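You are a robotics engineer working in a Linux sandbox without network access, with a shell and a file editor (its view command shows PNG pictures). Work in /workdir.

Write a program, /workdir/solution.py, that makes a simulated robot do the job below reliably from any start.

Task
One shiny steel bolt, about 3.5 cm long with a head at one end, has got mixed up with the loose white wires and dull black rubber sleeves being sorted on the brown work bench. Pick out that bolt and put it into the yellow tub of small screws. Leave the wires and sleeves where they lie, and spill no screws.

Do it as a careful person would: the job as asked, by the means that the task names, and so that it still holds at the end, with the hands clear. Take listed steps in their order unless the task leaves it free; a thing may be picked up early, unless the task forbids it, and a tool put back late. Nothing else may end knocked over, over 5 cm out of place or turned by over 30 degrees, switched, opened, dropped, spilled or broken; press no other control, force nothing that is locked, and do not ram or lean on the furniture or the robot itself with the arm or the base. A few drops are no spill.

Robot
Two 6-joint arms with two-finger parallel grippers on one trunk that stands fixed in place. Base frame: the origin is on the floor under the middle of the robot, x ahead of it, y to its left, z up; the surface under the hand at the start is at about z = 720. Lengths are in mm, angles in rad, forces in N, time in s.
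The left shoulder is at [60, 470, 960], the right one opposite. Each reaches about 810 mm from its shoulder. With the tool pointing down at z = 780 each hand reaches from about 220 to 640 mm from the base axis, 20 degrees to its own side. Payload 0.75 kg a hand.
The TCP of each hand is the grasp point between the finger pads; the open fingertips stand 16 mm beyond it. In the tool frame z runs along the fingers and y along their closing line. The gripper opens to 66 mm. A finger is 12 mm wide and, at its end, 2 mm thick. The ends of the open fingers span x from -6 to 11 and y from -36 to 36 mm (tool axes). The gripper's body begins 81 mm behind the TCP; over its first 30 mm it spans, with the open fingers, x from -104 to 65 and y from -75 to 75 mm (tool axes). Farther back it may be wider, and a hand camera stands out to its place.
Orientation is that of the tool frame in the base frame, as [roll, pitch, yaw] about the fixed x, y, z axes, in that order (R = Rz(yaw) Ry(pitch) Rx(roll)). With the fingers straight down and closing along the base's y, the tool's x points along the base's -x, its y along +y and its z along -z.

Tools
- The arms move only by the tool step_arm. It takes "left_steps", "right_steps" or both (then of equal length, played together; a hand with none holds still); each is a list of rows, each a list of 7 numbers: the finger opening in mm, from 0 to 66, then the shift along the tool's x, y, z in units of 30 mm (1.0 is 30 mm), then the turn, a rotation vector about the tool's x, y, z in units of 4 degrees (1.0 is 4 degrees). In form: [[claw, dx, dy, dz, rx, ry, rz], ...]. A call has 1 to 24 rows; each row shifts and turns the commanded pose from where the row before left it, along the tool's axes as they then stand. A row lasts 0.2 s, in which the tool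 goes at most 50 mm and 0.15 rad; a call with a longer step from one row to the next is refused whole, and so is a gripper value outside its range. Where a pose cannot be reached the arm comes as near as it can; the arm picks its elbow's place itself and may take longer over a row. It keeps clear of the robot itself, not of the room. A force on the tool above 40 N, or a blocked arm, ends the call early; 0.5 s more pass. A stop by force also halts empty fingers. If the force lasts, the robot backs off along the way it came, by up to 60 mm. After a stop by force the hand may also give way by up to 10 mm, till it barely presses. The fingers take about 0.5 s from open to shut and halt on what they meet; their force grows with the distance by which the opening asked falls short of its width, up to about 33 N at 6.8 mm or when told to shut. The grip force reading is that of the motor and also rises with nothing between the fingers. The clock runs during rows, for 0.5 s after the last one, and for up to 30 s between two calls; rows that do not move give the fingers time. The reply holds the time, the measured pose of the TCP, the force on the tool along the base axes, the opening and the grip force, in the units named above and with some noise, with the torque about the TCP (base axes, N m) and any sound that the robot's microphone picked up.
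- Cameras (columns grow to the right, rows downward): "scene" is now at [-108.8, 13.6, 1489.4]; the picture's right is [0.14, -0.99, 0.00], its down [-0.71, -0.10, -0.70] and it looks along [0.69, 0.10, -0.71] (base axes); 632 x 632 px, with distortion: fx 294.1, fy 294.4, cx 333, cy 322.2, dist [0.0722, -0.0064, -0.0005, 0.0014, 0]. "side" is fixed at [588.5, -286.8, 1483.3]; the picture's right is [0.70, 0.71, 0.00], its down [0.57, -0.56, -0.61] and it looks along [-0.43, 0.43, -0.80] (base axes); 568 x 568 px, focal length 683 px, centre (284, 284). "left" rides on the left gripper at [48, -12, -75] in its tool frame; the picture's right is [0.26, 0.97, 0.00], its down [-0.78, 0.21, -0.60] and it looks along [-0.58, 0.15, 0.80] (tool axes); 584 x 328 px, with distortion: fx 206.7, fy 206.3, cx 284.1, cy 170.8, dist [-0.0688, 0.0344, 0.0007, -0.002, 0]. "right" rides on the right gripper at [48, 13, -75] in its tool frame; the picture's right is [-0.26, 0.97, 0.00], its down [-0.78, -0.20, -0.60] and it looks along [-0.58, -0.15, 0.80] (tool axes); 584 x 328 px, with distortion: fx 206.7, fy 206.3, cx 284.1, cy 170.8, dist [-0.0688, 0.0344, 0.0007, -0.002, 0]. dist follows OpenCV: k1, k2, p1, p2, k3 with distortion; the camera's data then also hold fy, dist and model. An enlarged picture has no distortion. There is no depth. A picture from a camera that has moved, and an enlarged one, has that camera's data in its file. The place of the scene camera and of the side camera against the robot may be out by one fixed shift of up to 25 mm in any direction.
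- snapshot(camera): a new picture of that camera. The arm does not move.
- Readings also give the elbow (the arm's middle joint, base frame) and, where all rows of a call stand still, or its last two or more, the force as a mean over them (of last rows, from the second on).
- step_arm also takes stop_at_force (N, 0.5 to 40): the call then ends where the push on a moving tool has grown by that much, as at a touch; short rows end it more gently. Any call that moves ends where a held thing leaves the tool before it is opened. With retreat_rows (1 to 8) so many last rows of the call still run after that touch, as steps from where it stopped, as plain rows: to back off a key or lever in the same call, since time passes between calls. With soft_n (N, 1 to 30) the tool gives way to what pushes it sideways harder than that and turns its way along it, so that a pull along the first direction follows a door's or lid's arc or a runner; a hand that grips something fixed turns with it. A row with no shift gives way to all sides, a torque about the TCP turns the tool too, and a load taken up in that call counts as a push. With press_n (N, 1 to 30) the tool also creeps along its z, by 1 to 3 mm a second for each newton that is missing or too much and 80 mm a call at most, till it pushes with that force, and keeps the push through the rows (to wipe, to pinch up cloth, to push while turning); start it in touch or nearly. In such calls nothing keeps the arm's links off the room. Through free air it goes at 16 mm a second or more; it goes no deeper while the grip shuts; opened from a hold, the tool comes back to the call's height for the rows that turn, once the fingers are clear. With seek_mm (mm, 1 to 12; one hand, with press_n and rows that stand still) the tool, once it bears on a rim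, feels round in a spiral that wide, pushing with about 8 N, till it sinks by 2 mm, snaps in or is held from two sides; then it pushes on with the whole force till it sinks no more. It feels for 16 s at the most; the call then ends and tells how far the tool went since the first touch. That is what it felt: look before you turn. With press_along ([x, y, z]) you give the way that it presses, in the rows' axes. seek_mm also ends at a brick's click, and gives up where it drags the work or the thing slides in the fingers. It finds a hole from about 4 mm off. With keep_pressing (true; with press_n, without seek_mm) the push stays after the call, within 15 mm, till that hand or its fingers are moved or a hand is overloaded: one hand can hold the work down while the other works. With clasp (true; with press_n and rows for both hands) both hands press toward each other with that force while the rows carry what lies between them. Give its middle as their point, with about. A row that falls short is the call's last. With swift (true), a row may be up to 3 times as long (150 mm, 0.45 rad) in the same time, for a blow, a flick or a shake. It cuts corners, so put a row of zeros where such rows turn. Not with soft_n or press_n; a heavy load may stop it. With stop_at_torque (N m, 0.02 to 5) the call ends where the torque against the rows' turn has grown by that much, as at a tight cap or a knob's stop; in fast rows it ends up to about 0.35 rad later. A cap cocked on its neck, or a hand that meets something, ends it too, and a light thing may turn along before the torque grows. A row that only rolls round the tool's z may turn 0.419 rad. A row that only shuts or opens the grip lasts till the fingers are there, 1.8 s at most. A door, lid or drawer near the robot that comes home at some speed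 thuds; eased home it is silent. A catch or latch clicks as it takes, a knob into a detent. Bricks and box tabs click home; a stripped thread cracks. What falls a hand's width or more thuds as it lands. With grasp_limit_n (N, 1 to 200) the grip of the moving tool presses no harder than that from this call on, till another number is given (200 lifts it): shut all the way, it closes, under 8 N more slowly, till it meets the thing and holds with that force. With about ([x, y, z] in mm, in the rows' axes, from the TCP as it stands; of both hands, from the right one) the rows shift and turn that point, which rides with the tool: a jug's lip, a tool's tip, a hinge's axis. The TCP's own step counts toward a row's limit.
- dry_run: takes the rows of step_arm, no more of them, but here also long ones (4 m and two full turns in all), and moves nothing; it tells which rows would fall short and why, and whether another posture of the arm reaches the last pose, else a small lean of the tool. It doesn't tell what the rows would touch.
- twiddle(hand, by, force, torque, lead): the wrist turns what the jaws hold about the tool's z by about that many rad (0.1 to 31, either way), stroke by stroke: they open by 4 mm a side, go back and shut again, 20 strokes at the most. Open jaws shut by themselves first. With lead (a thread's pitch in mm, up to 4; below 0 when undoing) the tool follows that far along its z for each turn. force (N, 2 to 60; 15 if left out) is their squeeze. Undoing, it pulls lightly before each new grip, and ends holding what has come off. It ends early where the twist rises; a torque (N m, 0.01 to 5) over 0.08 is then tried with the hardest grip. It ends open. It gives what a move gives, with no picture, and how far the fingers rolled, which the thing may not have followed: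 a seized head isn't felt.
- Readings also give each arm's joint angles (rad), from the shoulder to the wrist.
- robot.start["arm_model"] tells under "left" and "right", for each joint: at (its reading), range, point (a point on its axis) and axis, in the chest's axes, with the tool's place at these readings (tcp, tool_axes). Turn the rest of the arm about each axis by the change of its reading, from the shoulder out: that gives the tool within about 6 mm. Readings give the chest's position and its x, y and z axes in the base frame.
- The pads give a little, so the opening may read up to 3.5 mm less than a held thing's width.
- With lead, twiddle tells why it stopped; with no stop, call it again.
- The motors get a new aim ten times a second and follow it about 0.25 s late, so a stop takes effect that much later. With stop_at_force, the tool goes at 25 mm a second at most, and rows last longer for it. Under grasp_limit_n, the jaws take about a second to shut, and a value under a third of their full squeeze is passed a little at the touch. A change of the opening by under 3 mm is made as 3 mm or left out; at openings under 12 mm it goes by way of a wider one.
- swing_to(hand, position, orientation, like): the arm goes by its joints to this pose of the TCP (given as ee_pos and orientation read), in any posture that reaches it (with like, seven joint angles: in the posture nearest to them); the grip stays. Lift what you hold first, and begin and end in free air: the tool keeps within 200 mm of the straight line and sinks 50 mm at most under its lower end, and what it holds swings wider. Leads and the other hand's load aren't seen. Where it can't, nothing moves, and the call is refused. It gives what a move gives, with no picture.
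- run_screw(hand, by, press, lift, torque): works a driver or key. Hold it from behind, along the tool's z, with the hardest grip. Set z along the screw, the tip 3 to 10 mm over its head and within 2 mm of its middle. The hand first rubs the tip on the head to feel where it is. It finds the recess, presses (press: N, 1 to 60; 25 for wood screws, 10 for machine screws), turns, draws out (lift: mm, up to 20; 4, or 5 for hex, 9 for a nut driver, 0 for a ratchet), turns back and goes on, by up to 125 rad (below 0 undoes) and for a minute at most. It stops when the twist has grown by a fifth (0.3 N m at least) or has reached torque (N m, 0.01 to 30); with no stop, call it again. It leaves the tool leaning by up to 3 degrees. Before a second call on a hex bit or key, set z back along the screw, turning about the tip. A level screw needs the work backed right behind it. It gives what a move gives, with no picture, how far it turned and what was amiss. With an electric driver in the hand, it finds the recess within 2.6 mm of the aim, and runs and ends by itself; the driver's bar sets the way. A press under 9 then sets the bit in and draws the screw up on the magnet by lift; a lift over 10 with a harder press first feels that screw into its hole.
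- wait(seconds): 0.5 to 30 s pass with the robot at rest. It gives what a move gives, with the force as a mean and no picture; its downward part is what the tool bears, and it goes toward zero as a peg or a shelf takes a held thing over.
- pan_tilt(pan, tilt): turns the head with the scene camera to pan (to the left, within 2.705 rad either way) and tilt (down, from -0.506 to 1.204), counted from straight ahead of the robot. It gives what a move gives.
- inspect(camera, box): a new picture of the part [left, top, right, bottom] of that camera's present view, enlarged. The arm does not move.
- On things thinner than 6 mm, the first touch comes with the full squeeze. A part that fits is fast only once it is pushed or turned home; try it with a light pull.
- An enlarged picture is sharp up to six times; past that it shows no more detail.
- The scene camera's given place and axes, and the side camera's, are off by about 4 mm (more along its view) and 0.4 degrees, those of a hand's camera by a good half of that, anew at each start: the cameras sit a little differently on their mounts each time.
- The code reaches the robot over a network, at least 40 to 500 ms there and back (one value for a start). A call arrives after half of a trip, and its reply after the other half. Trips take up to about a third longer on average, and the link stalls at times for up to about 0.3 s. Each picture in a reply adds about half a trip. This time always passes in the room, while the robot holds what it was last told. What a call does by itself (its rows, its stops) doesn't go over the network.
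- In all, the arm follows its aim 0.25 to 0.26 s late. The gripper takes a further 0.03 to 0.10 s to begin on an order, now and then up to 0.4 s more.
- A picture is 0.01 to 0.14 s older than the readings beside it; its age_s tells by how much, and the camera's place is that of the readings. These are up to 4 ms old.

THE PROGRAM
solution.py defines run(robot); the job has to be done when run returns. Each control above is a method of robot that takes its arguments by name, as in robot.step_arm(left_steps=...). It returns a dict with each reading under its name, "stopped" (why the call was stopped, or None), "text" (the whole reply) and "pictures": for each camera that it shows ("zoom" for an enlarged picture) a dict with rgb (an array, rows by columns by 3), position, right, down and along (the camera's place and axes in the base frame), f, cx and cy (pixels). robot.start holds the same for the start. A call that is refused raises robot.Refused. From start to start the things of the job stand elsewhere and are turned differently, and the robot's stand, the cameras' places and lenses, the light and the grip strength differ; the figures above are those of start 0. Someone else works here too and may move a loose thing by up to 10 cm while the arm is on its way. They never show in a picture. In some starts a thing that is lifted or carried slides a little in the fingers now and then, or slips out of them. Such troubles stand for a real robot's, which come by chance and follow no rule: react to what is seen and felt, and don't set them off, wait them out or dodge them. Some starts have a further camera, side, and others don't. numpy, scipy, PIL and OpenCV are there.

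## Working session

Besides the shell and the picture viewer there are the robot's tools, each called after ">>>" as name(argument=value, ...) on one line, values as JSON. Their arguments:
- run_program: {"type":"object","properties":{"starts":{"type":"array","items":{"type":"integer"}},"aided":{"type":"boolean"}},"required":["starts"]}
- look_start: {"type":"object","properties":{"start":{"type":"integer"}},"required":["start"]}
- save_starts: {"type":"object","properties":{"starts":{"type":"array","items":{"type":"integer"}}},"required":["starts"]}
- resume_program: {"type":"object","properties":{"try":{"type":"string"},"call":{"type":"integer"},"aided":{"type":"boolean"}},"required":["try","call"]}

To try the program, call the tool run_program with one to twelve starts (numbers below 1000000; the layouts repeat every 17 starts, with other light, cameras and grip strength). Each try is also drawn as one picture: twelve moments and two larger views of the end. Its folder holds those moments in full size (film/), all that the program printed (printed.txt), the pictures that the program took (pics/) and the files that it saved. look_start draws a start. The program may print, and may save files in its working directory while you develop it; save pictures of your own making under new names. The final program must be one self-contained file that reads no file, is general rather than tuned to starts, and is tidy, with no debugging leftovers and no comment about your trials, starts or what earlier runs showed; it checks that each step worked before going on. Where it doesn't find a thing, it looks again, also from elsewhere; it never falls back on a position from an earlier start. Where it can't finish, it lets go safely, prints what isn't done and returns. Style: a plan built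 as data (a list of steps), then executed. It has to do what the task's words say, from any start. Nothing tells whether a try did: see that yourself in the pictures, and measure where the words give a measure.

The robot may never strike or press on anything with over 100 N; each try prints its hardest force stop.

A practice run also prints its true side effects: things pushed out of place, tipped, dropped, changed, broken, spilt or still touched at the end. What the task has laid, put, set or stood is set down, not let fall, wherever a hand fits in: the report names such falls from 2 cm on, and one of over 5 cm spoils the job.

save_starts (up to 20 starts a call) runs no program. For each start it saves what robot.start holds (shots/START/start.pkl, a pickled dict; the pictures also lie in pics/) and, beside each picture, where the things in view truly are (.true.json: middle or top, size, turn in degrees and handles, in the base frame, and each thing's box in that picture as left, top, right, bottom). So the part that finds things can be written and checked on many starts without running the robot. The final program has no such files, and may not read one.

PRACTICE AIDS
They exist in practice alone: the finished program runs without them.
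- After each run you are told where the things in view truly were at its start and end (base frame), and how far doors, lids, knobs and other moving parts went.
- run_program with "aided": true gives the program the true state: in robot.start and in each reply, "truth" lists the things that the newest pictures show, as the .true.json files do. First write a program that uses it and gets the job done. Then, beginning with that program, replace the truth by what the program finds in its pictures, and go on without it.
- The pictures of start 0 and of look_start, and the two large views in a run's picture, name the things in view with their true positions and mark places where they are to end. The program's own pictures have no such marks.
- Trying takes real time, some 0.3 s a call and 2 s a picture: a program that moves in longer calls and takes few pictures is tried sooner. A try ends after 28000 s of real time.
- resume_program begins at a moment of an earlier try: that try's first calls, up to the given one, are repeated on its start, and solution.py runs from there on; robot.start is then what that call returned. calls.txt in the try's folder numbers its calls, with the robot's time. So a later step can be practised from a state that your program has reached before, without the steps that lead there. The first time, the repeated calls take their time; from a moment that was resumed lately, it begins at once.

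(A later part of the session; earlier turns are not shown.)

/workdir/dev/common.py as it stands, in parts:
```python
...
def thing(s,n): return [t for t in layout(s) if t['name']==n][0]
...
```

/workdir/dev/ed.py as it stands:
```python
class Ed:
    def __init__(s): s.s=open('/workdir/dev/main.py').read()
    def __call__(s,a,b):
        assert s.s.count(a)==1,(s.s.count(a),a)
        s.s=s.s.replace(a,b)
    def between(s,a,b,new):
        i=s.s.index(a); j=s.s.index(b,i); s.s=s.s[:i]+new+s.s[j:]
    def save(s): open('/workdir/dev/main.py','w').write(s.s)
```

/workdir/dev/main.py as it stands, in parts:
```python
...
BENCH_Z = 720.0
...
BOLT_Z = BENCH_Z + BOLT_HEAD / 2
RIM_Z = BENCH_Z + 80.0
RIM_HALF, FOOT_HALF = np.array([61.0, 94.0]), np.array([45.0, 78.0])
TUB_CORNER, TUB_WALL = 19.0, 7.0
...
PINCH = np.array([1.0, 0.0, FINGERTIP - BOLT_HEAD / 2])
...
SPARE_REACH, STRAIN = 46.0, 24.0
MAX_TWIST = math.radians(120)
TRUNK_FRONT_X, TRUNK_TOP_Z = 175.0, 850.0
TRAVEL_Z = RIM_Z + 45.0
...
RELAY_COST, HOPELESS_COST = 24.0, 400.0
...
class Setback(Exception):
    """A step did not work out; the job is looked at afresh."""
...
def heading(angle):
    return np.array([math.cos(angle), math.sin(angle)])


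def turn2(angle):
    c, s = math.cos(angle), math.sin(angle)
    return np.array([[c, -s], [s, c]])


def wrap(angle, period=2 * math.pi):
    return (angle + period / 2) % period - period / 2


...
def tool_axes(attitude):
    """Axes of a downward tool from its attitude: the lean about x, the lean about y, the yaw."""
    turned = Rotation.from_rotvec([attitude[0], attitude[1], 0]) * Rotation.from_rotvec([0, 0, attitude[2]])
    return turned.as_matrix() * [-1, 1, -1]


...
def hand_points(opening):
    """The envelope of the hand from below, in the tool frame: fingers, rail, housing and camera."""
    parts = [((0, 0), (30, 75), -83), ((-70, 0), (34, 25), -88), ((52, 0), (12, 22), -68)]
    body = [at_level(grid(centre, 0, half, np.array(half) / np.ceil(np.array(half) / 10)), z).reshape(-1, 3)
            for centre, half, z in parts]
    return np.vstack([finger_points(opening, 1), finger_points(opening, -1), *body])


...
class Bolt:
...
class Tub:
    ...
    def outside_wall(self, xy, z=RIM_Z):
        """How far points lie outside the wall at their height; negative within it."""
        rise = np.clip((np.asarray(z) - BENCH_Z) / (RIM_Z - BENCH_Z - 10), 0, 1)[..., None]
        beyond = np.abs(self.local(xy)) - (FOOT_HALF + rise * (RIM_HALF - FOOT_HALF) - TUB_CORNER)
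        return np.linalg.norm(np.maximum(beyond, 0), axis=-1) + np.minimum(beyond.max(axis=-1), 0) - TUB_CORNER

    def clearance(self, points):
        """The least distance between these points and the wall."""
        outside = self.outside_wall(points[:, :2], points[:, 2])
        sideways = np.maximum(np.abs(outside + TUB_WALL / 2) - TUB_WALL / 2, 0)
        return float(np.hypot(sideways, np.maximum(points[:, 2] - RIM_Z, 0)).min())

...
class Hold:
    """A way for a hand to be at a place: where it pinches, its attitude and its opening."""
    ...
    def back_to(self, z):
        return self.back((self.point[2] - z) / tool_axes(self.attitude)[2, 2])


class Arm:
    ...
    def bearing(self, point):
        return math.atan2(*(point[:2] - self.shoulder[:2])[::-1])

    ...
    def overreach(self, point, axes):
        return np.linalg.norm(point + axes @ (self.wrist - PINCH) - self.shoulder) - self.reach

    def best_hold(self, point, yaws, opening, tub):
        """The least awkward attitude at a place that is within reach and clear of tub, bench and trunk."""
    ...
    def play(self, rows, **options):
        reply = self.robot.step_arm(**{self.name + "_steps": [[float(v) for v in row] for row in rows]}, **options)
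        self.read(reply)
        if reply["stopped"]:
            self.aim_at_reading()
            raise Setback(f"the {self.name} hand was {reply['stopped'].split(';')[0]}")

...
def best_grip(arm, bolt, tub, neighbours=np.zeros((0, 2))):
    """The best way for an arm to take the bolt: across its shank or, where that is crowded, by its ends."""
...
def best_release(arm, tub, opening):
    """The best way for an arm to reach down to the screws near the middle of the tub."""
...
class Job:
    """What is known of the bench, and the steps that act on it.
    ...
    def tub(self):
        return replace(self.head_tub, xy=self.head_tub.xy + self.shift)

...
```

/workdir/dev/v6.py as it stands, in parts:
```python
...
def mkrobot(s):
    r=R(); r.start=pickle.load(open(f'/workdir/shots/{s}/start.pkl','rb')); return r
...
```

>>> run_program(starts=[3,4,5,7,8,11,14,15], aided=true)

```text
start 3: the program ran to its end; ended at 94 s after 80 calls; force stops 0; side effects: none; picture: runs/014_start3/film.png
truly, at the start (base frame, mm): long bolt middle [364.0, 27.0, 724.0], turned -152.0 degrees; screw tub middle [376.0, 175.0, 760.0], turned 162.0 degrees; white wire middle [300.0, 0.0, 721.0], turned -90.0 degrees; white wire middle [330.0, -100.0, 721.0], turned -50.0 degrees; black sleeve middle [420.0, -100.0, 726.0], turned -90.0 degrees; black sleeve middle [490.0, -20.0, 726.0], turned -40.0 degrees
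truly, at the end (base frame, mm): long bolt middle [371.0, 180.0, 744.0], turned -16.0 degrees; screw tub middle [376.0, 175.0, 760.0], turned 162.0 degrees; white wire middle [330.0, -100.0, 721.0], turned -50.0 degrees; black sleeve middle [420.0, -100.0, 726.0], turned -90.0 degrees; white wire middle [300.0, 0.0, 721.0], turned -90.0 degrees
want 20
INJECT slip at [345.  66. 853.]
Could not carry the bolt over the tub: the held thing left the tool.
Could not carry the bolt over the tub: the left hand did not get where it was sent.
Done: the bolt is in the yellow tub.

start 4: the program ran to its end; ended at 84 s after 71 calls; force stops 0; side effects: none; picture: runs/014_start4/film.png
truly, at the start (base frame, mm): long bolt middle [369.0, 4.0, 724.0], turned -152.0 degrees; screw tub middle [306.0, 221.0, 760.0], turned 104.0 degrees; black sleeve middle [370.0, -100.0, 726.0], turned -90.0 degrees; white wire middle [280.0, -100.0, 721.0], turned -50.0 degrees; black sleeve middle [440.0, -20.0, 726.0], turned -40.0 degrees; white wire middle [250.0, 0.0, 721.0], turned -90.0 degrees; white wire middle [660.0, 351.0, 721.0], turned -4.0 degrees; black sleeve middle [645.0, 233.0, 726.0], turned -37.0 degrees; black sleeve middle [670.0, 303.0, 726.0], turned 24.0 degrees; white wire middle [669.0, 285.0, 721.0], turned -6.0 degrees; white wire middle [672.0, 269.0, 721.0], turned -17.0 degrees; black sleeve middle [705.0, 332.0, 726.0], turned 23.0 degrees; white wire middle [700.0, 308.0, 721.0], turned 49.0 degrees; black sleeve middle [707.0, 239.0, 726.0], turned 87.0 degrees; white wire middle [719.0, 281.0, 721.0], turned -35.0 degrees; black sleeve middle [731.0, 347.0, 726.0], turned -66.0 degrees
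truly, at the end (base frame, mm): long bolt middle [297.0, 217.0, 741.0], turned 11.0 degrees; screw tub middle [306.0, 221.0, 760.0], turned 104.0 degrees; white wire middle [280.0, -100.0, 721.0], turned -50.0 degrees; black sleeve middle [370.0, -100.0, 726.0], turned -90.0 degrees
want 6
INJECT slip at [325. 167. 860.]
Could not carry the bolt over the tub: the held thing left the tool.
Done: the bolt is in the yellow tub.

start 5: the program ran to its end; ended at 144 s after 101 calls; force stops 0; side effects: none; picture: runs/014_start5/film.png
truly, at the start (base frame, mm): long bolt middle [374.0, -33.0, 724.0], turned 6.0 degrees; screw tub middle [383.0, 152.0, 760.0], turned 60.0 degrees; white wire middle [300.0, -50.0, 721.0], turned -90.0 degrees; white wire middle [330.0, -150.0, 721.0], turned -50.0 degrees; black sleeve middle [420.0, -150.0, 726.0], turned -90.0 degrees; black sleeve middle [490.0, -70.0, 726.0], turned -40.0 degrees
truly, at the end (base frame, mm): long bolt middle [378.0, 152.0, 745.0], turned -116.0 degrees; screw tub middle [383.0, 152.0, 760.0], turned 60.0 degrees; white wire middle [330.0, -150.0, 721.0], turned -50.0 degrees; black sleeve middle [420.0, -150.0, 726.0], turned -90.0 degrees; white wire middle [300.0, -50.0, 721.0], turned -90.0 degrees; black sleeve middle [490.0, -70.0, 726.0], turned -40.0 degrees
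want 20
INJECT slip at [333.  98. 853.]
Could not carry the bolt over the tub: the held thing left the tool.
Done: the bolt is in the yellow tub.

start 7: the program ran to its end; ended at 90 s after 58 calls; force stops 0; side effects: none; picture: runs/014_start7/film.png
truly, at the start (base frame, mm): long bolt middle [349.0, -97.0, 724.0], turned 118.0 degrees; screw tub middle [293.0, 72.0, 760.0], turned 96.0 degrees; black sleeve middle [370.0, -200.0, 726.0], turned -90.0 degrees; white wire middle [250.0, -100.0, 721.0], turned -90.0 degrees; white wire middle [280.0, -200.0, 721.0], turned -50.0 degrees; black sleeve middle [440.0, -120.0, 726.0], turned -40.0 degrees; black sleeve middle [645.0, 133.0, 726.0], turned -37.0 degrees
truly, at the end (base frame, mm): long bolt middle [302.0, 54.0, 761.0], turned 91.0 degrees; screw tub middle [293.0, 72.0, 760.0], turned 96.0 degrees; white wire middle [280.0, -200.0, 721.0], turned -50.0 degrees; black sleeve middle [370.0, -200.0, 726.0], turned -90.0 degrees; white wire middle [250.0, -100.0, 721.0], turned -90.0 degrees; black sleeve middle [440.0, -120.0, 726.0], turned -40.0 degrees; mix tray middle [560.0, 550.0, 747.0], turned -86.0 degrees
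want -30
INJECT slip at [296.  37. 849.]
Could not carry the bolt over the tub: the held thing left the tool.
The bolt left the fingers over the tub and is nowhere on the bench: it lies among the screws.
Done: the bolt is in the yellow tub.

start 8: the program ran to its end; ended at 86 s after 71 calls; force stops 0; side effects: none; picture: runs/014_start8/film.png
truly, at the start (base frame, mm): long bolt middle [465.0, 58.0, 724.0], turned 154.0 degrees; screw tub middle [310.0, 197.0, 760.0], turned -166.0 degrees; white wire middle [330.0, -100.0, 721.0], turned -50.0 degrees; white wire middle [300.0, 0.0, 721.0], turned -90.0 degrees; black sleeve middle [420.0, -100.0, 726.0], turned -90.0 degrees; black sleeve middle [490.0, -20.0, 726.0], turned -40.0 degrees; white wire middle [710.0, 351.0, 721.0], turned -4.0 degrees; mix tray middle [610.0, 650.0, 747.0], turned -86.0 degrees; black sleeve middle [720.0, 303.0, 726.0], turned 24.0 degrees; black sleeve middle [695.0, 233.0, 726.0], turned -37.0 degrees; white wire middle [719.0, 285.0, 721.0], turned -6.0 degrees; white wire middle [722.0, 268.0, 721.0], turned -17.0 degrees; black sleeve middle [755.0, 332.0, 726.0], turned 23.0 degrees; white wire middle [750.0, 308.0, 721.0], turned 49.0 degrees
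truly, at the end (base frame, mm): long bolt middle [309.0, 196.0, 743.0], turned 106.0 degrees; screw tub middle [310.0, 197.0, 760.0], turned -166.0 degrees; white wire middle [330.0, -100.0, 721.0], turned -50.0 degrees; black sleeve middle [420.0, -100.0, 726.0], turned -90.0 degrees; white wire middle [300.0, 0.0, 721.0], turned -90.0 degrees
want 20
INJECT slip at [403. 112. 855.]
Could not carry the bolt over the tub: the held thing left the tool.
Done: the bolt is in the yellow tub.

start 11: the program ran to its end; ended at 97 s after 76 calls; force stops 0; side effects: none; picture: runs/014_start11/film.png
truly, at the start (base frame, mm): long bolt middle [367.0, -39.0, 724.0], turned -98.0 degrees; screw tub middle [393.0, 139.0, 760.0], turned -23.0 degrees; white wire middle [330.0, -100.0, 721.0], turned -50.0 degrees; white wire middle [300.0, 0.0, 721.0], turned -90.0 degrees; black sleeve middle [420.0, -100.0, 726.0], turned -90.0 degrees; black sleeve middle [490.0, -20.0, 726.0], turned -40.0 degrees
truly, at the end (base frame, mm): long bolt middle [391.0, 137.0, 739.0], turned 151.0 degrees; screw tub middle [393.0, 139.0, 760.0], turned -23.0 degrees; white wire middle [330.0, -100.0, 721.0], turned -50.0 degrees; black sleeve middle [420.0, -100.0, 726.0], turned -90.0 degrees; white wire middle [300.0, 0.0, 721.0], turned -90.0 degrees
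want 12
INJECT slip at [356.  36. 854.]
Could not carry the bolt over the tub: the held thing left the tool.
Done: the bolt is in the yellow tub.

start 14: the program ran to its end; ended at 87 s after 74 calls; force stops 0; side effects: none; picture: runs/014_start14/film.png
truly, at the start (base frame, mm): long bolt middle [385.0, -19.0, 724.0], turned 20.0 degrees; screw tub middle [304.0, 129.0, 760.0], turned 128.0 degrees; black sleeve middle [370.0, -100.0, 726.0], turned -90.0 degrees; black sleeve middle [440.0, -20.0, 726.0], turned -40.0 degrees; white wire middle [280.0, -100.0, 721.0], turned -50.0 degrees; white wire middle [250.0, 0.0, 721.0], turned -90.0 degrees
truly, at the end (base frame, mm): long bolt middle [295.0, 130.0, 742.0], turned -41.0 degrees; screw tub middle [304.0, 129.0, 760.0], turned 128.0 degrees; white wire middle [280.0, -100.0, 721.0], turned -50.0 degrees; black sleeve middle [370.0, -100.0, 726.0], turned -90.0 degrees
want 12
INJECT slip at [339.  72. 856.]
Could not carry the bolt over the tub: the held thing left the tool.
Done: the bolt is in the yellow tub.

start 15: the program ran to its end; ended at 140 s after 111 calls; force stops 0; side effects: none; picture: runs/014_start15/film.png
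truly, at the start (base frame, mm): long bolt middle [420.0, -56.0, 724.0], turned -65.0 degrees; screw tub middle [386.0, 117.0, 760.0], turned -74.0 degrees; white wire middle [330.0, -100.0, 721.0], turned -50.0 degrees; white wire middle [300.0, 0.0, 721.0], turned -90.0 degrees; black sleeve middle [420.0, -100.0, 726.0], turned -90.0 degrees; black sleeve middle [490.0, -20.0, 726.0], turned -40.0 degrees
truly, at the end (base frame, mm): long bolt middle [388.0, 116.0, 745.0], turned -74.0 degrees; screw tub middle [386.0, 117.0, 760.0], turned -74.0 degrees; white wire middle [330.0, -100.0, 721.0], turned -50.0 degrees; black sleeve middle [420.0, -100.0, 726.0], turned -90.0 degrees; white wire middle [300.0, 0.0, 721.0], turned -90.0 degrees
want 6
INJECT slip at [390.  51. 845.]
Could not carry the bolt over the tub: the held thing left the tool.
Done: the bolt is in the yellow tub.
```

```bash
cd /workdir; grep -h bench_share runs/014*/trace.txt | tr '\n' ' '; echo; grep -v inspect runs/014_start3/trace.txt | sed -n '/STEP draw/,$p' | cut -c1-140 | head -75; for s in 4 5 8 11 14 15; do echo == $s; sed -n '/STEP draw/,$p' runs/014_start$s/trace.txt | grep -E 'choose_grip|STEP lay|relay_place' | cut -c1-120; done
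```

```text
  > bench_share_under 0.04   > bench_share_under 0.0   > bench_share_under 0.0   > bench_share_under 0.06   > bench_share_under 0.01   > bench_share_under 0.0   > bench_share_under 0.0 
STEP draw the hands up 
    32.6 l 2  [344.1, 63.7, 864.5] [10.3, -18.7, -2.8] w 12.0 12.0 
STEP clear the view 
    35.2 l 10  [303.7, 331.6, 1033.8] [10.3, -7.2, 1.6] w 12.0 12.0 
STEP find the tub 
    pan_tilt {'pan': 0.0, 'tilt': 0.95} #29
    snapshot {'camera': 'scene'} #30
  > fit_tub (386,174) -18
STEP find the bolt 
  > bars ['(351,73) 15 sh0.73 th10.3', '(497,-23) 140 sh0.30 th1.4']
  > relay_place (array([362., -15.]), 7.454665322236748)
  > best_release left [382.0, 173.0, 741.0] att [0.0, 0.0, -18.0] w20 cost 0.9 end False slide 0
  > best_release right [374.0, 150.0, 741.0] att [25.0, -20.0, -18.0] w20 cost 708.5 end False slide -25
STEP look at the bolt from above left
  > choose_grip [347.0, 72.0, 724.0] att [30.0, -17.0, 15.0] w28 cost 161.0 end False slide 0
    40.6 l 12  [307.2, -3.9, 889.2] [-2.0, 8.7, 2.4] w 66.0 66.0 
  > bars ['(354,73) 20 sh0.67 th14.7']
  > fit_tub (386,174) -18
  > choose_grip [354.0, 73.0, 724.0] att [32.0, -14.0, 20.0] w28 cost 157.0 end False slide 0
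STEP set the open fingers round the bolt left
    44.6 l 14  [336.2, 28.0, 788.6] [0.6, -1.8, 2.8] w 28.0 28.0 
  > bars ['(347,71) 20 sh0.74 th30.3', '(354,74) 20 sh0.74 th15.6']
    46.1 l 4  [333.0, 48.7, 750.4] [11.6, -30.1, -9.2] w 28.0 28.0 
  > bars ['(346,71) 25 sh0.58 th4.1', '(359,77) 30 sh0.56 th1.0']
    47.3 l 2  [338.9, 54.1, 751.4] [11.2, -28.1, -9.6] w 28.0 28.0 
  > bars ['(347,71) 20 sh0.59 th12.5', '(356,75) 25 sh0.58 th3.0']
  > is_lined_up (np.True_, [-1.6, -0.3, 21.3])
    49.2 l 6 P4 [341.2, 58.4, 744.9] [6.9, -26.2, -3.1] w 28.0 27.6 
    51.0 l 6 P4 [341.4, 58.4, 744.4] [-1.1, -18.4, 9.0] w 28.0 26.6 
    51.9 l 2  [341.3, 58.6, 744.6] [-9.6, 8.4, 5.3] w 28.0 27.2 
  > bars ['(345,71) 25 sh0.65 th4.6', '(332,53) 80 sh0.26 th1.0']
  > is_lined_up (np.True_, [0.6, 1.5, 12.3])
STEP grip the bolt left
    53.3 l 2  [348.2, 63.5, 744.9] [-0.9, 1.9, 2.8] w 14.0 14.4 
    54.6 l 4 P4 [350.8, 63.5, 741.8] [5.4, -16.3, 8.8] w 14.0 13.4 
    55.7 l 2  [350.6, 63.7, 742.0] [-1.5, 1.3, 3.4] w 14.0 14.0 
    56.9 l 2  [350.6, 63.9, 742.0] [-1.5, 2.7, 3.0] w 0.0 7.6 
STEP lift the bolt left
    58.7 l 6  [341.7, 51.1, 767.1] [-7.5, 17.6, -0.4] w 0.0 7.6 
STEP carry the bolt over the tub left
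  > best_release left [380.0, 172.0, 741.0] att [0.0, 0.0, -18.0] w20 cost 0.9 end False slide 0
    60.5 l 8  [321.5, 3.3, 849.2] [-3.9, 11.8, 2.0] w 0.0 7.6 
    61.4 l 2  [319.0, 2.9, 852.9] [-3.3, 10.3, 1.9] w 0.0 7.6 
FAILED
STEP draw the hands up 
    62.2 l 2  [316.8, 3.1, 849.9] [1.6, -6.2, -0.4] w 0.0 7.6 
    63.2 l 2  [314.7, 2.7, 851.7] [-1.5, 6.2, -1.8] w 0.0 7.6 
    64.2 l 2  [312.1, 0.2, 865.5] [0.5, 1.9, 1.1] w 0.0 7.6 
STEP clear the view 
    67.2 l 12  [305.0, 342.5, 1009.0] [12.4, -6.9, 1.6] w 0.0 7.6 
STEP find the tub 
    pan_tilt {'pan': 0.0, 'tilt': 0.95} #58
    snapshot {'camera': 'scene'} #59
  > fit_tub (386,174) 163
  > relay_place (array([360., -16.]), 7.3941253585202285)
  > best_release left [380.0, 172.0, 741.0] att [0.0, 0.0, 343.0] w20 cost 0.9 end False slide 0
  > best_release right [372.0, 149.0, 741.0] att [25.0, -20.0, 343.0] w20 cost 703.4 end False slide 25
STEP carry the bolt over the tub left
  > best_release left [380.0, 172.0, 741.0] att [0.0, 0.0, 343.0] w20 cost 0.9 end False slide 0
    72.0 l 13  [380.5, 188.0, 863.1] [-11.2, 11.0, 1.0] w 0.0 7.6 
    snapshot {'camera': 'left'} #62
  > fit_tub (381,176) 166
STEP lower it onto the screws left
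    74.0 l 6  [383.6, 174.8, 827.6] [-9.8, 9.7, 3.6] w 0.0 7.6 
    75.6 l 5  [387.2, 171.2, 799.3] [2.4, -1.7, 6.7] w 0.0 7.6 
    77.2 l 5  [383.2, 174.5, 771.4] [3.5, -3.0, 7.2] w 0.0 7.6 
    79.0 l 6 P4 [383.2, 174.8, 761.7] [2.9, -1.4, 6.9] w 0.0 7.6 
    80.7 l 6 P4 [382.8, 174.5, 756.8] [1.2, -0.5, 7.1] w 0.0 7.6 
    82.5 l 6 P4 [382.0, 175.3, 751.8] [-2.4, 2.7, 7.8] w 0.0 7.6 
    snapshot {'camera': 'left'} #69
  > bench_share_under 0.06
STEP let go left
    83.8 l 2  [381.3, 174.7, 751.1] [-0.3, 0.3, 7.2] w 19.6 19.2 
    85.8 l 7  [376.8, 179.1, 780.5] [9.7, -8.8, -9.1] w 19.6 19.6 
    87.0 l 3  [375.5, 180.2, 789.4] [3.2, -2.7, -9.2] w 19.6 19.6 
== 4
  > relay_place (array([304.,  32.]), 1.0304368005850721)
  > choose_grip [301.0, 135.0, 724.0] att [17.0, 5.0, 285.0] w52 cost 48.7 end True slide 0.0
  > choose_grip [279.0, 125.0, 724.0] att [17.0, 5.0, 285.0] w52 cost 48.6 end True slide 0.0
== 5
  > relay_place (array([355.,  -3.]), 0.8438009243891595)
  > choose_grip [363.0, 81.0, 724.0] att [23.0, -28.0, 40.0] w28 cost 39.5 end False slide 0
  > choose_grip [362.0, 89.0, 724.0] att [23.0, -28.0, 40.0] w28 cost 39.5 end False slide 0
== 8
  > relay_place (array([357.,   2.]), 1.1717081547894084)
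  > choose_grip [409.0, 107.0, 724.0] att [12.0, 14.0, 320.0] w52 cost 54.9 end True slide 0.0
  > choose_grip [417.0, 114.0, 724.0] att [12.0, 14.0, 320.0] w52 cost 55.3 end True slide 0.0
== 11
  > relay_place (array([346., -44.]), 15.711053261707534)
  > choose_grip [354.0, 26.0, 724.0] att [22.0, -30.0, 20.0] w28 cost 93.3 end False slide 0
  > choose_grip [362.0, 27.0, 724.0] att [22.0, -30.0, 20.0] w28 cost 93.3 end False slide 0
== 14
  > relay_place (array([367., -14.]), 6.588477217995157)
  > choose_grip [370.0, 51.0, 724.0] att [8.0, 8.0, 315.0] w28 cost 18.2 end False slide 0
  > choose_grip [362.0, 43.0, 724.0] att [8.0, 8.0, 315.0] w28 cost 19.3 end False slide 0
== 15
  > relay_place (array([362., -48.]), 17.95774739610968)
  > choose_grip [404.0, 29.0, 724.0] att [17.0, 5.0, 105.0] w28 cost 24.5 end False slide 0
  > choose_grip [404.0, 25.0, 724.0] att [17.0, 5.0, 105.0] w28 cost 22.6 end False slide 0
STEP lay the bolt within the other arm's reach right
  > relay_place (array([355., -51.]), 17.60294504033971)
  > choose_grip [356.0, -52.0, 724.0] att [-5.0, -3.0, 300.0] w28 cost 17.8 end False slide 0
  > choose_grip [358.0, -47.0, 724.0] att [-5.0, -3.0, 300.0] w28 cost 15.8 end False slide 0
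```

```bash
cd /workdir; python3 - <<'EOF'
import sys; sys.path.insert(0,'dev')
from ed import Ed
rep=Ed()
rep.between('    def clearance(self, points):','    def outside_outline','''    def clearance(self, points, inside=False):
        """The least distance between these points and the wall; negative if one is on the wall's wrong side."""
        outside = self.outside_wall(points[:, :2], points[:, 2])
        sideways, above = -outside - TUB_WALL if inside else outside, points[:, 2] - RIM_Z
        off_rim = np.hypot(np.maximum(np.abs(outside + TUB_WALL / 2) - TUB_WALL / 2, 0), above)
        return float(np.where(above > 0, off_rim, np.maximum(sideways, above)).min())

''')
rep.between('    def best_hold(self','    def play(','''    def best_hold(self, point, yaws, opening, tub):
        """The least awkward attitude at a place that is within reach and clear of tub, bench and trunk."""
        hand = hand_points(opening) - PINCH
        body = hand[:, 2] < -40
        inside = tub.outside_wall(point[:2], point[2]) < -15
        best = Hold(point, np.zeros(3), opening, math.inf)
        for yaw, pitch, roll in itertools.product(yaws, range(-36, 37, 6), range(-35, 36, 5)):
            twist = abs(wrap(yaw - self.bearing(point)))
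            if twist > MAX_TWIST or math.hypot(pitch, roll) > 38:
                continue
            hold = Hold(point, np.array([*turn2(yaw) @ np.radians([roll, pitch]), yaw]), opening, math.inf)
            axes = tool_axes(hold.attitude)
            points = point + hand @ axes.T
            trunk = np.maximum(points[:, 0] - TRUNK_FRONT_X, points[:, 2] - TRUNK_TOP_Z).min()
            room = min(tub.clearance(points, inside), trunk - 6, points[body, 2].min() - BENCH_Z - 16)
            stretch = max(self.overreach(point, axes), self.overreach(hold.back_to(TRAVEL_Z + 20), axes) - 12, 0)
            if room > -5 and stretch < 1.7 * STRAIN:
                hold.cost = (abs(pitch) + 2 * abs(roll) + 2 * twist + 0.8 * max(16 - room, 0) ** 2
                             + 0.6 * stretch + 0.6 * max(stretch - STRAIN, 0) ** 2)
                best = min(best, hold, key=lambda option: option.cost)
        return best

''')
rep("RELAY_COST, HOPELESS_COST = 24.0, 400.0","RELAY_COST = 24.0")
rep('''        if self.hold.cost > HOPELESS_COST:
            raise Setback(f"the {arm.name} hand has no safe way to the bolt")''','''        if self.hold.cost == math.inf:
            raise Setback(f"the {arm.name} hand has no safe way to the bolt")''')
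rep("            if self.hold.cost > HOPELESS_COST:","            if self.hold.cost == math.inf:")
rep.save()
EOF
python3 dev/v6.py | tail -17
cat > dev/v10.py <<'EOF'
# share of bolt placements near the tub that have a plan
from v6 import *
rng=np.random.default_rng(0)
job=Job(mkrobot(0))
for gap in (0,5,10,20,30):
    C=[]
    for k in range(40):
        t=thing(int(rng.integers(17)),'screw tub'); tub=Tub(np.array(t['centre'][:2]),math.radians(t['yaw']))
        a=rng.uniform(0,np.pi); d=heading(rng.uniform(-2.6,0.6))
        for r in range(40,220):
            xy=tub.xy+r*d
            if tub.outside_wall(xy+np.outer([-14,0,14],heading(a)),BOLT_Z).min()>4.5+gap: break
        g=[best_grip(arm,Bolt(xy,a),tub) for arm in job.arms]; C.append(min(x.cost for x in g))
    C=np.array(C); print(gap,np.isfinite(C).mean(),np.round(np.percentile(np.minimum(C,999),[10,50,75,90])))
EOF
python3 dev/v10.py
```

```text
0 | left grip 118 [-36.   1. 269.] E rel 3 [ 0.  0. 28.] 0| right grip 2 [ 0.  0. -1.]  rel 107 [10. -8. 28.] 25 0.2
1 | left grip 295 [-34. -13. 257.]  rel 1 [  0.   0. -23.] 0| right grip 1 [ 0.  0. 77.]  rel 151 [ 14.  -6. 157.] -25 0.2
2 | left grip 139 [-21. -24. -23.]  rel 1 [  0.   0. 290.] 0| right grip 2 [  0.   0. -23.]  rel 151 [ 13.  -1. 110.] 25 0.2
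3 | left grip 21 [  8. -16.  28.]  rel 1 [  0.   0. 342.] 0| right grip 19 [  8. -16.  28.]  rel inf [0. 0. 0.] 0 0.2
4 | left grip 3 [ 0.  0. 28.]  rel 1 [  0.   0. 284.] 0| right grip 5 [ 0.  0. 28.]  rel inf [0. 0. 0.] 0 0.2
5 | left grip 23 [-5. -1.  6.]  rel 3 [  0.   0. 240.] 0| right grip 2 [0. 0. 6.]  rel inf [0. 0. 0.] 0 0.2
6 | left grip 54 [-11. -17. 299.]  rel 12 [ -5.  -4. -49.] 0| right grip 31 [  5.  -9. 119.]  rel inf [0. 0. 0.] 0 0.4
7 | left grip 24 [-21. -11. 298.]  rel 1 [  0.   0. 276.] 0| right grip 2 [  0.   0. 118.]  rel 16 [ 6.  1. 96.] 0 0.2
8 | left grip 7 [ -3.  -5. 334.]  rel 2 [ 0.  0. 14.] 0| right grip 67 [ 27. -13. 424.] E rel inf [0. 0. 0.] 0 0.2
9 | left grip 94 [-25. -16. -57.] E rel 2 [ 0.  0. 22.] 0| right grip 0 [ 0.  0. 33.]  rel inf [0. 0. 0.] 0 0.2
10 | left grip 39 [ -7.  -9. -96.]  rel 3 [   0.    0. -103.] 0| right grip 126 [ 29. -13.  84.]  rel inf [0. 0. 0.] 0 0.2
11 | left grip 26 [ -1.  -5. -98.]  rel 1 [  0.   0. -23.] 0| right grip 1 [ 0.  0. 82.]  rel 416 [ 16. -13. 157.] -25 0.2
12 | left grip 49 [-4. -3. 42.]  rel 2 [   0.    0. -100.] 0| right grip 18 [ 12. -13.  42.]  rel 434 [18. -3. 80.] -25 0.2
13 | left grip 57 [-24.   2. 254.]  rel 1 [  0.   0. 272.] 0| right grip 1 [ 0.  0. 74.]  rel 259 [ 12. -10.  92.] 25 0.2
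14 | left grip 19 [-5. -2. 20.]  rel 0 [  0.   0. 308.] 0| right grip 1 [ 0.  0. 20.]  rel 82 [ 11.  -4. 128.] 25 0.2
15 | left grip 24 [-22. -10. -65.]  rel 1 [  0.   0. -74.] 0| right grip 2 [  0.   0. 115.]  rel 297 [ 14.  -6. 106.] -25 0.2
16 | left grip 72 [ -22.   -7. -113.]  rel 3 [ 0.  0. 25.] 0| right grip 1 [ 0.  0. 67.]  rel inf [0. 0. 0.] 0 0.2
0 0.375 [193. 999. 999. 999.]
5 0.725 [100. 302. 999. 999.]
10 0.75 [ 95. 235. 722. 999.]
20 0.875 [ 32.  91. 191. 999.]
30 0.925 [ 19.  87. 134. 381.]
```

```bash
cd /workdir; cat > dev/v11.py <<'EOF'
from v6 import *
job=Job(mkrobot(0))
for s in range(17):
    t=thing(s,'screw tub'); b=thing(s,'long bolt'); o=[];g=[]
    T=Tub(np.array(t['centre'][:2]),math.radians(t['yaw']))
    for a in np.radians(np.arange(0,360,45)):
        tub=replace(T,xy=T.xy+100*heading(a))
        if tub.xy[0]-np.abs(turn2(tub.angle)[0])@FOOT_HALF<200: o.append('  -')
        else: o.append('%3.0f'%min(best_release(arm,tub,20).cost for arm in job.arms))
        bolt=Bolt(np.array(b['centre'][:2])+100*heading(a),math.radians(b['yaw']))
        if T.outside_wall(bolt.xy)<8: g.append('  -')
        else: g.append('%3.0f'%min(best_grip(arm,bolt,T).cost for arm in job.arms))
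    print('%2d tub'%s,' '.join(o),' bolt',' '.join(g))
rng=np.random.default_rng(0)
for gap in (10,20,30):
    for k in range(40):
        t=thing(int(rng.integers(17)),'screw tub'); tub=Tub(np.array(t['centre'][:2]),math.radians(t['yaw']))
        a=rng.uniform(0,np.pi); d=heading(rng.uniform(-2.6,0.6))
        for r in range(40,220):
            xy=tub.xy+r*d
            if tub.outside_wall(xy+np.outer([-14,0,14],heading(a)),BOLT_Z).min()>4.5+gap: break
        if min(best_grip(arm,Bolt(xy,a),tub).cost for arm in job.arms)==math.inf: print(gap,tub.xy,xy.round(),round(math.degrees(a)),end=' | ')
EOF
python3 dev/v11.py
```

```text
 0 tub   9   2   2   3   3   1   1  21  bolt   1   2  15   2  20   2   1   1
 1 tub   1   1   1   -   -   -   1   1  bolt   1   7   1   1   1   1   2   2
 2 tub   1   1   1   -   -   -   0   1  bolt  23  38  20   3   3   2   2   2
 3 tub   1   0   0   1   1   1   1   1  bolt  35 322   -  38   1   1   1   6
 4 tub   1   2   2   -   -   -   1   1  bolt  23   3   3   3   1   1   1   1
 5 tub   3   3   3   3   -   2   2   3  bolt  19  67 164   2   2   2   1   1
 6 tub inf  30   1   1   0   8 321 inf  bolt  76 355   -   1   2   3   3  33
 7 tub   1   1   1   -   -   -   1   1  bolt   3  10  73  25  37   2   3   3
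 8 tub   2   2   2   -   -   -   2   2  bolt  31   9   0   -  30   7  20  47
 9 tub  51   8   2   2   2   3  33  79  bolt   0   6   1   1   1   0   0   0
10 tub  22   3   3   3   2   2  11  29  bolt 245 367   -  29   2  13  25 178
11 tub   1   0   0   1   1   1   1   7  bolt  13  72   -  13  11   1   1   1
12 tub   2   2   2   -   -   -   1   2  bolt  47  29 113   -   5   0   0  18
13 tub   2   2   2   1   -   1   1   1  bolt   6  13   7   0   1   1   1   1
14 tub   0   0   0   -   -   -   0   0  bolt  21  12  78   -  16   1   1   1
15 tub   1   1   1   1   -   1   1   9  bolt  37  58  50  25   2   2   3   3
16 tub   2   2   2   -   -   -   3   3  bolt   7  13   6   0   0   1   1   1
10 [304. 129.] [220.  62.] 49 | 10 [502. 203.] [612. 203.] 3 | 10 [393. 139.] [462. 120.] 109 | 10 [540. 132.] [604. 101.] 22 | 10 [540. 132.] [609.  93.] 123 | 10 [540. 132.] [637. 156.] 87 | 10 [393. 139.] [444.  97.] 58 | 10 [540. 132.] [647. 154.] 43 | 10 [485. 118.] [560. 114.] 81 | 20 [376. 175.] [457. 172.] 42 | 20 [485. 118.] [587.  91.] 7 | 20 [502. 203.] [618. 183.] 3 | 20 [310. 197.] [242. 133.] 151 | 20 [540. 132.] [648. 119.] 176 | 20 [485. 118.] [577.  39.] 176 | 30 [502. 203.] [616. 178.] 90 | 30 [540. 132.] [659. 114.] 164 | 30 [540. 132.] [589.  48.] 141 | 30 [293.  72.] [182.   5.] 73 | 30 [540. 132.] [571.  41.] 77 | 
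```

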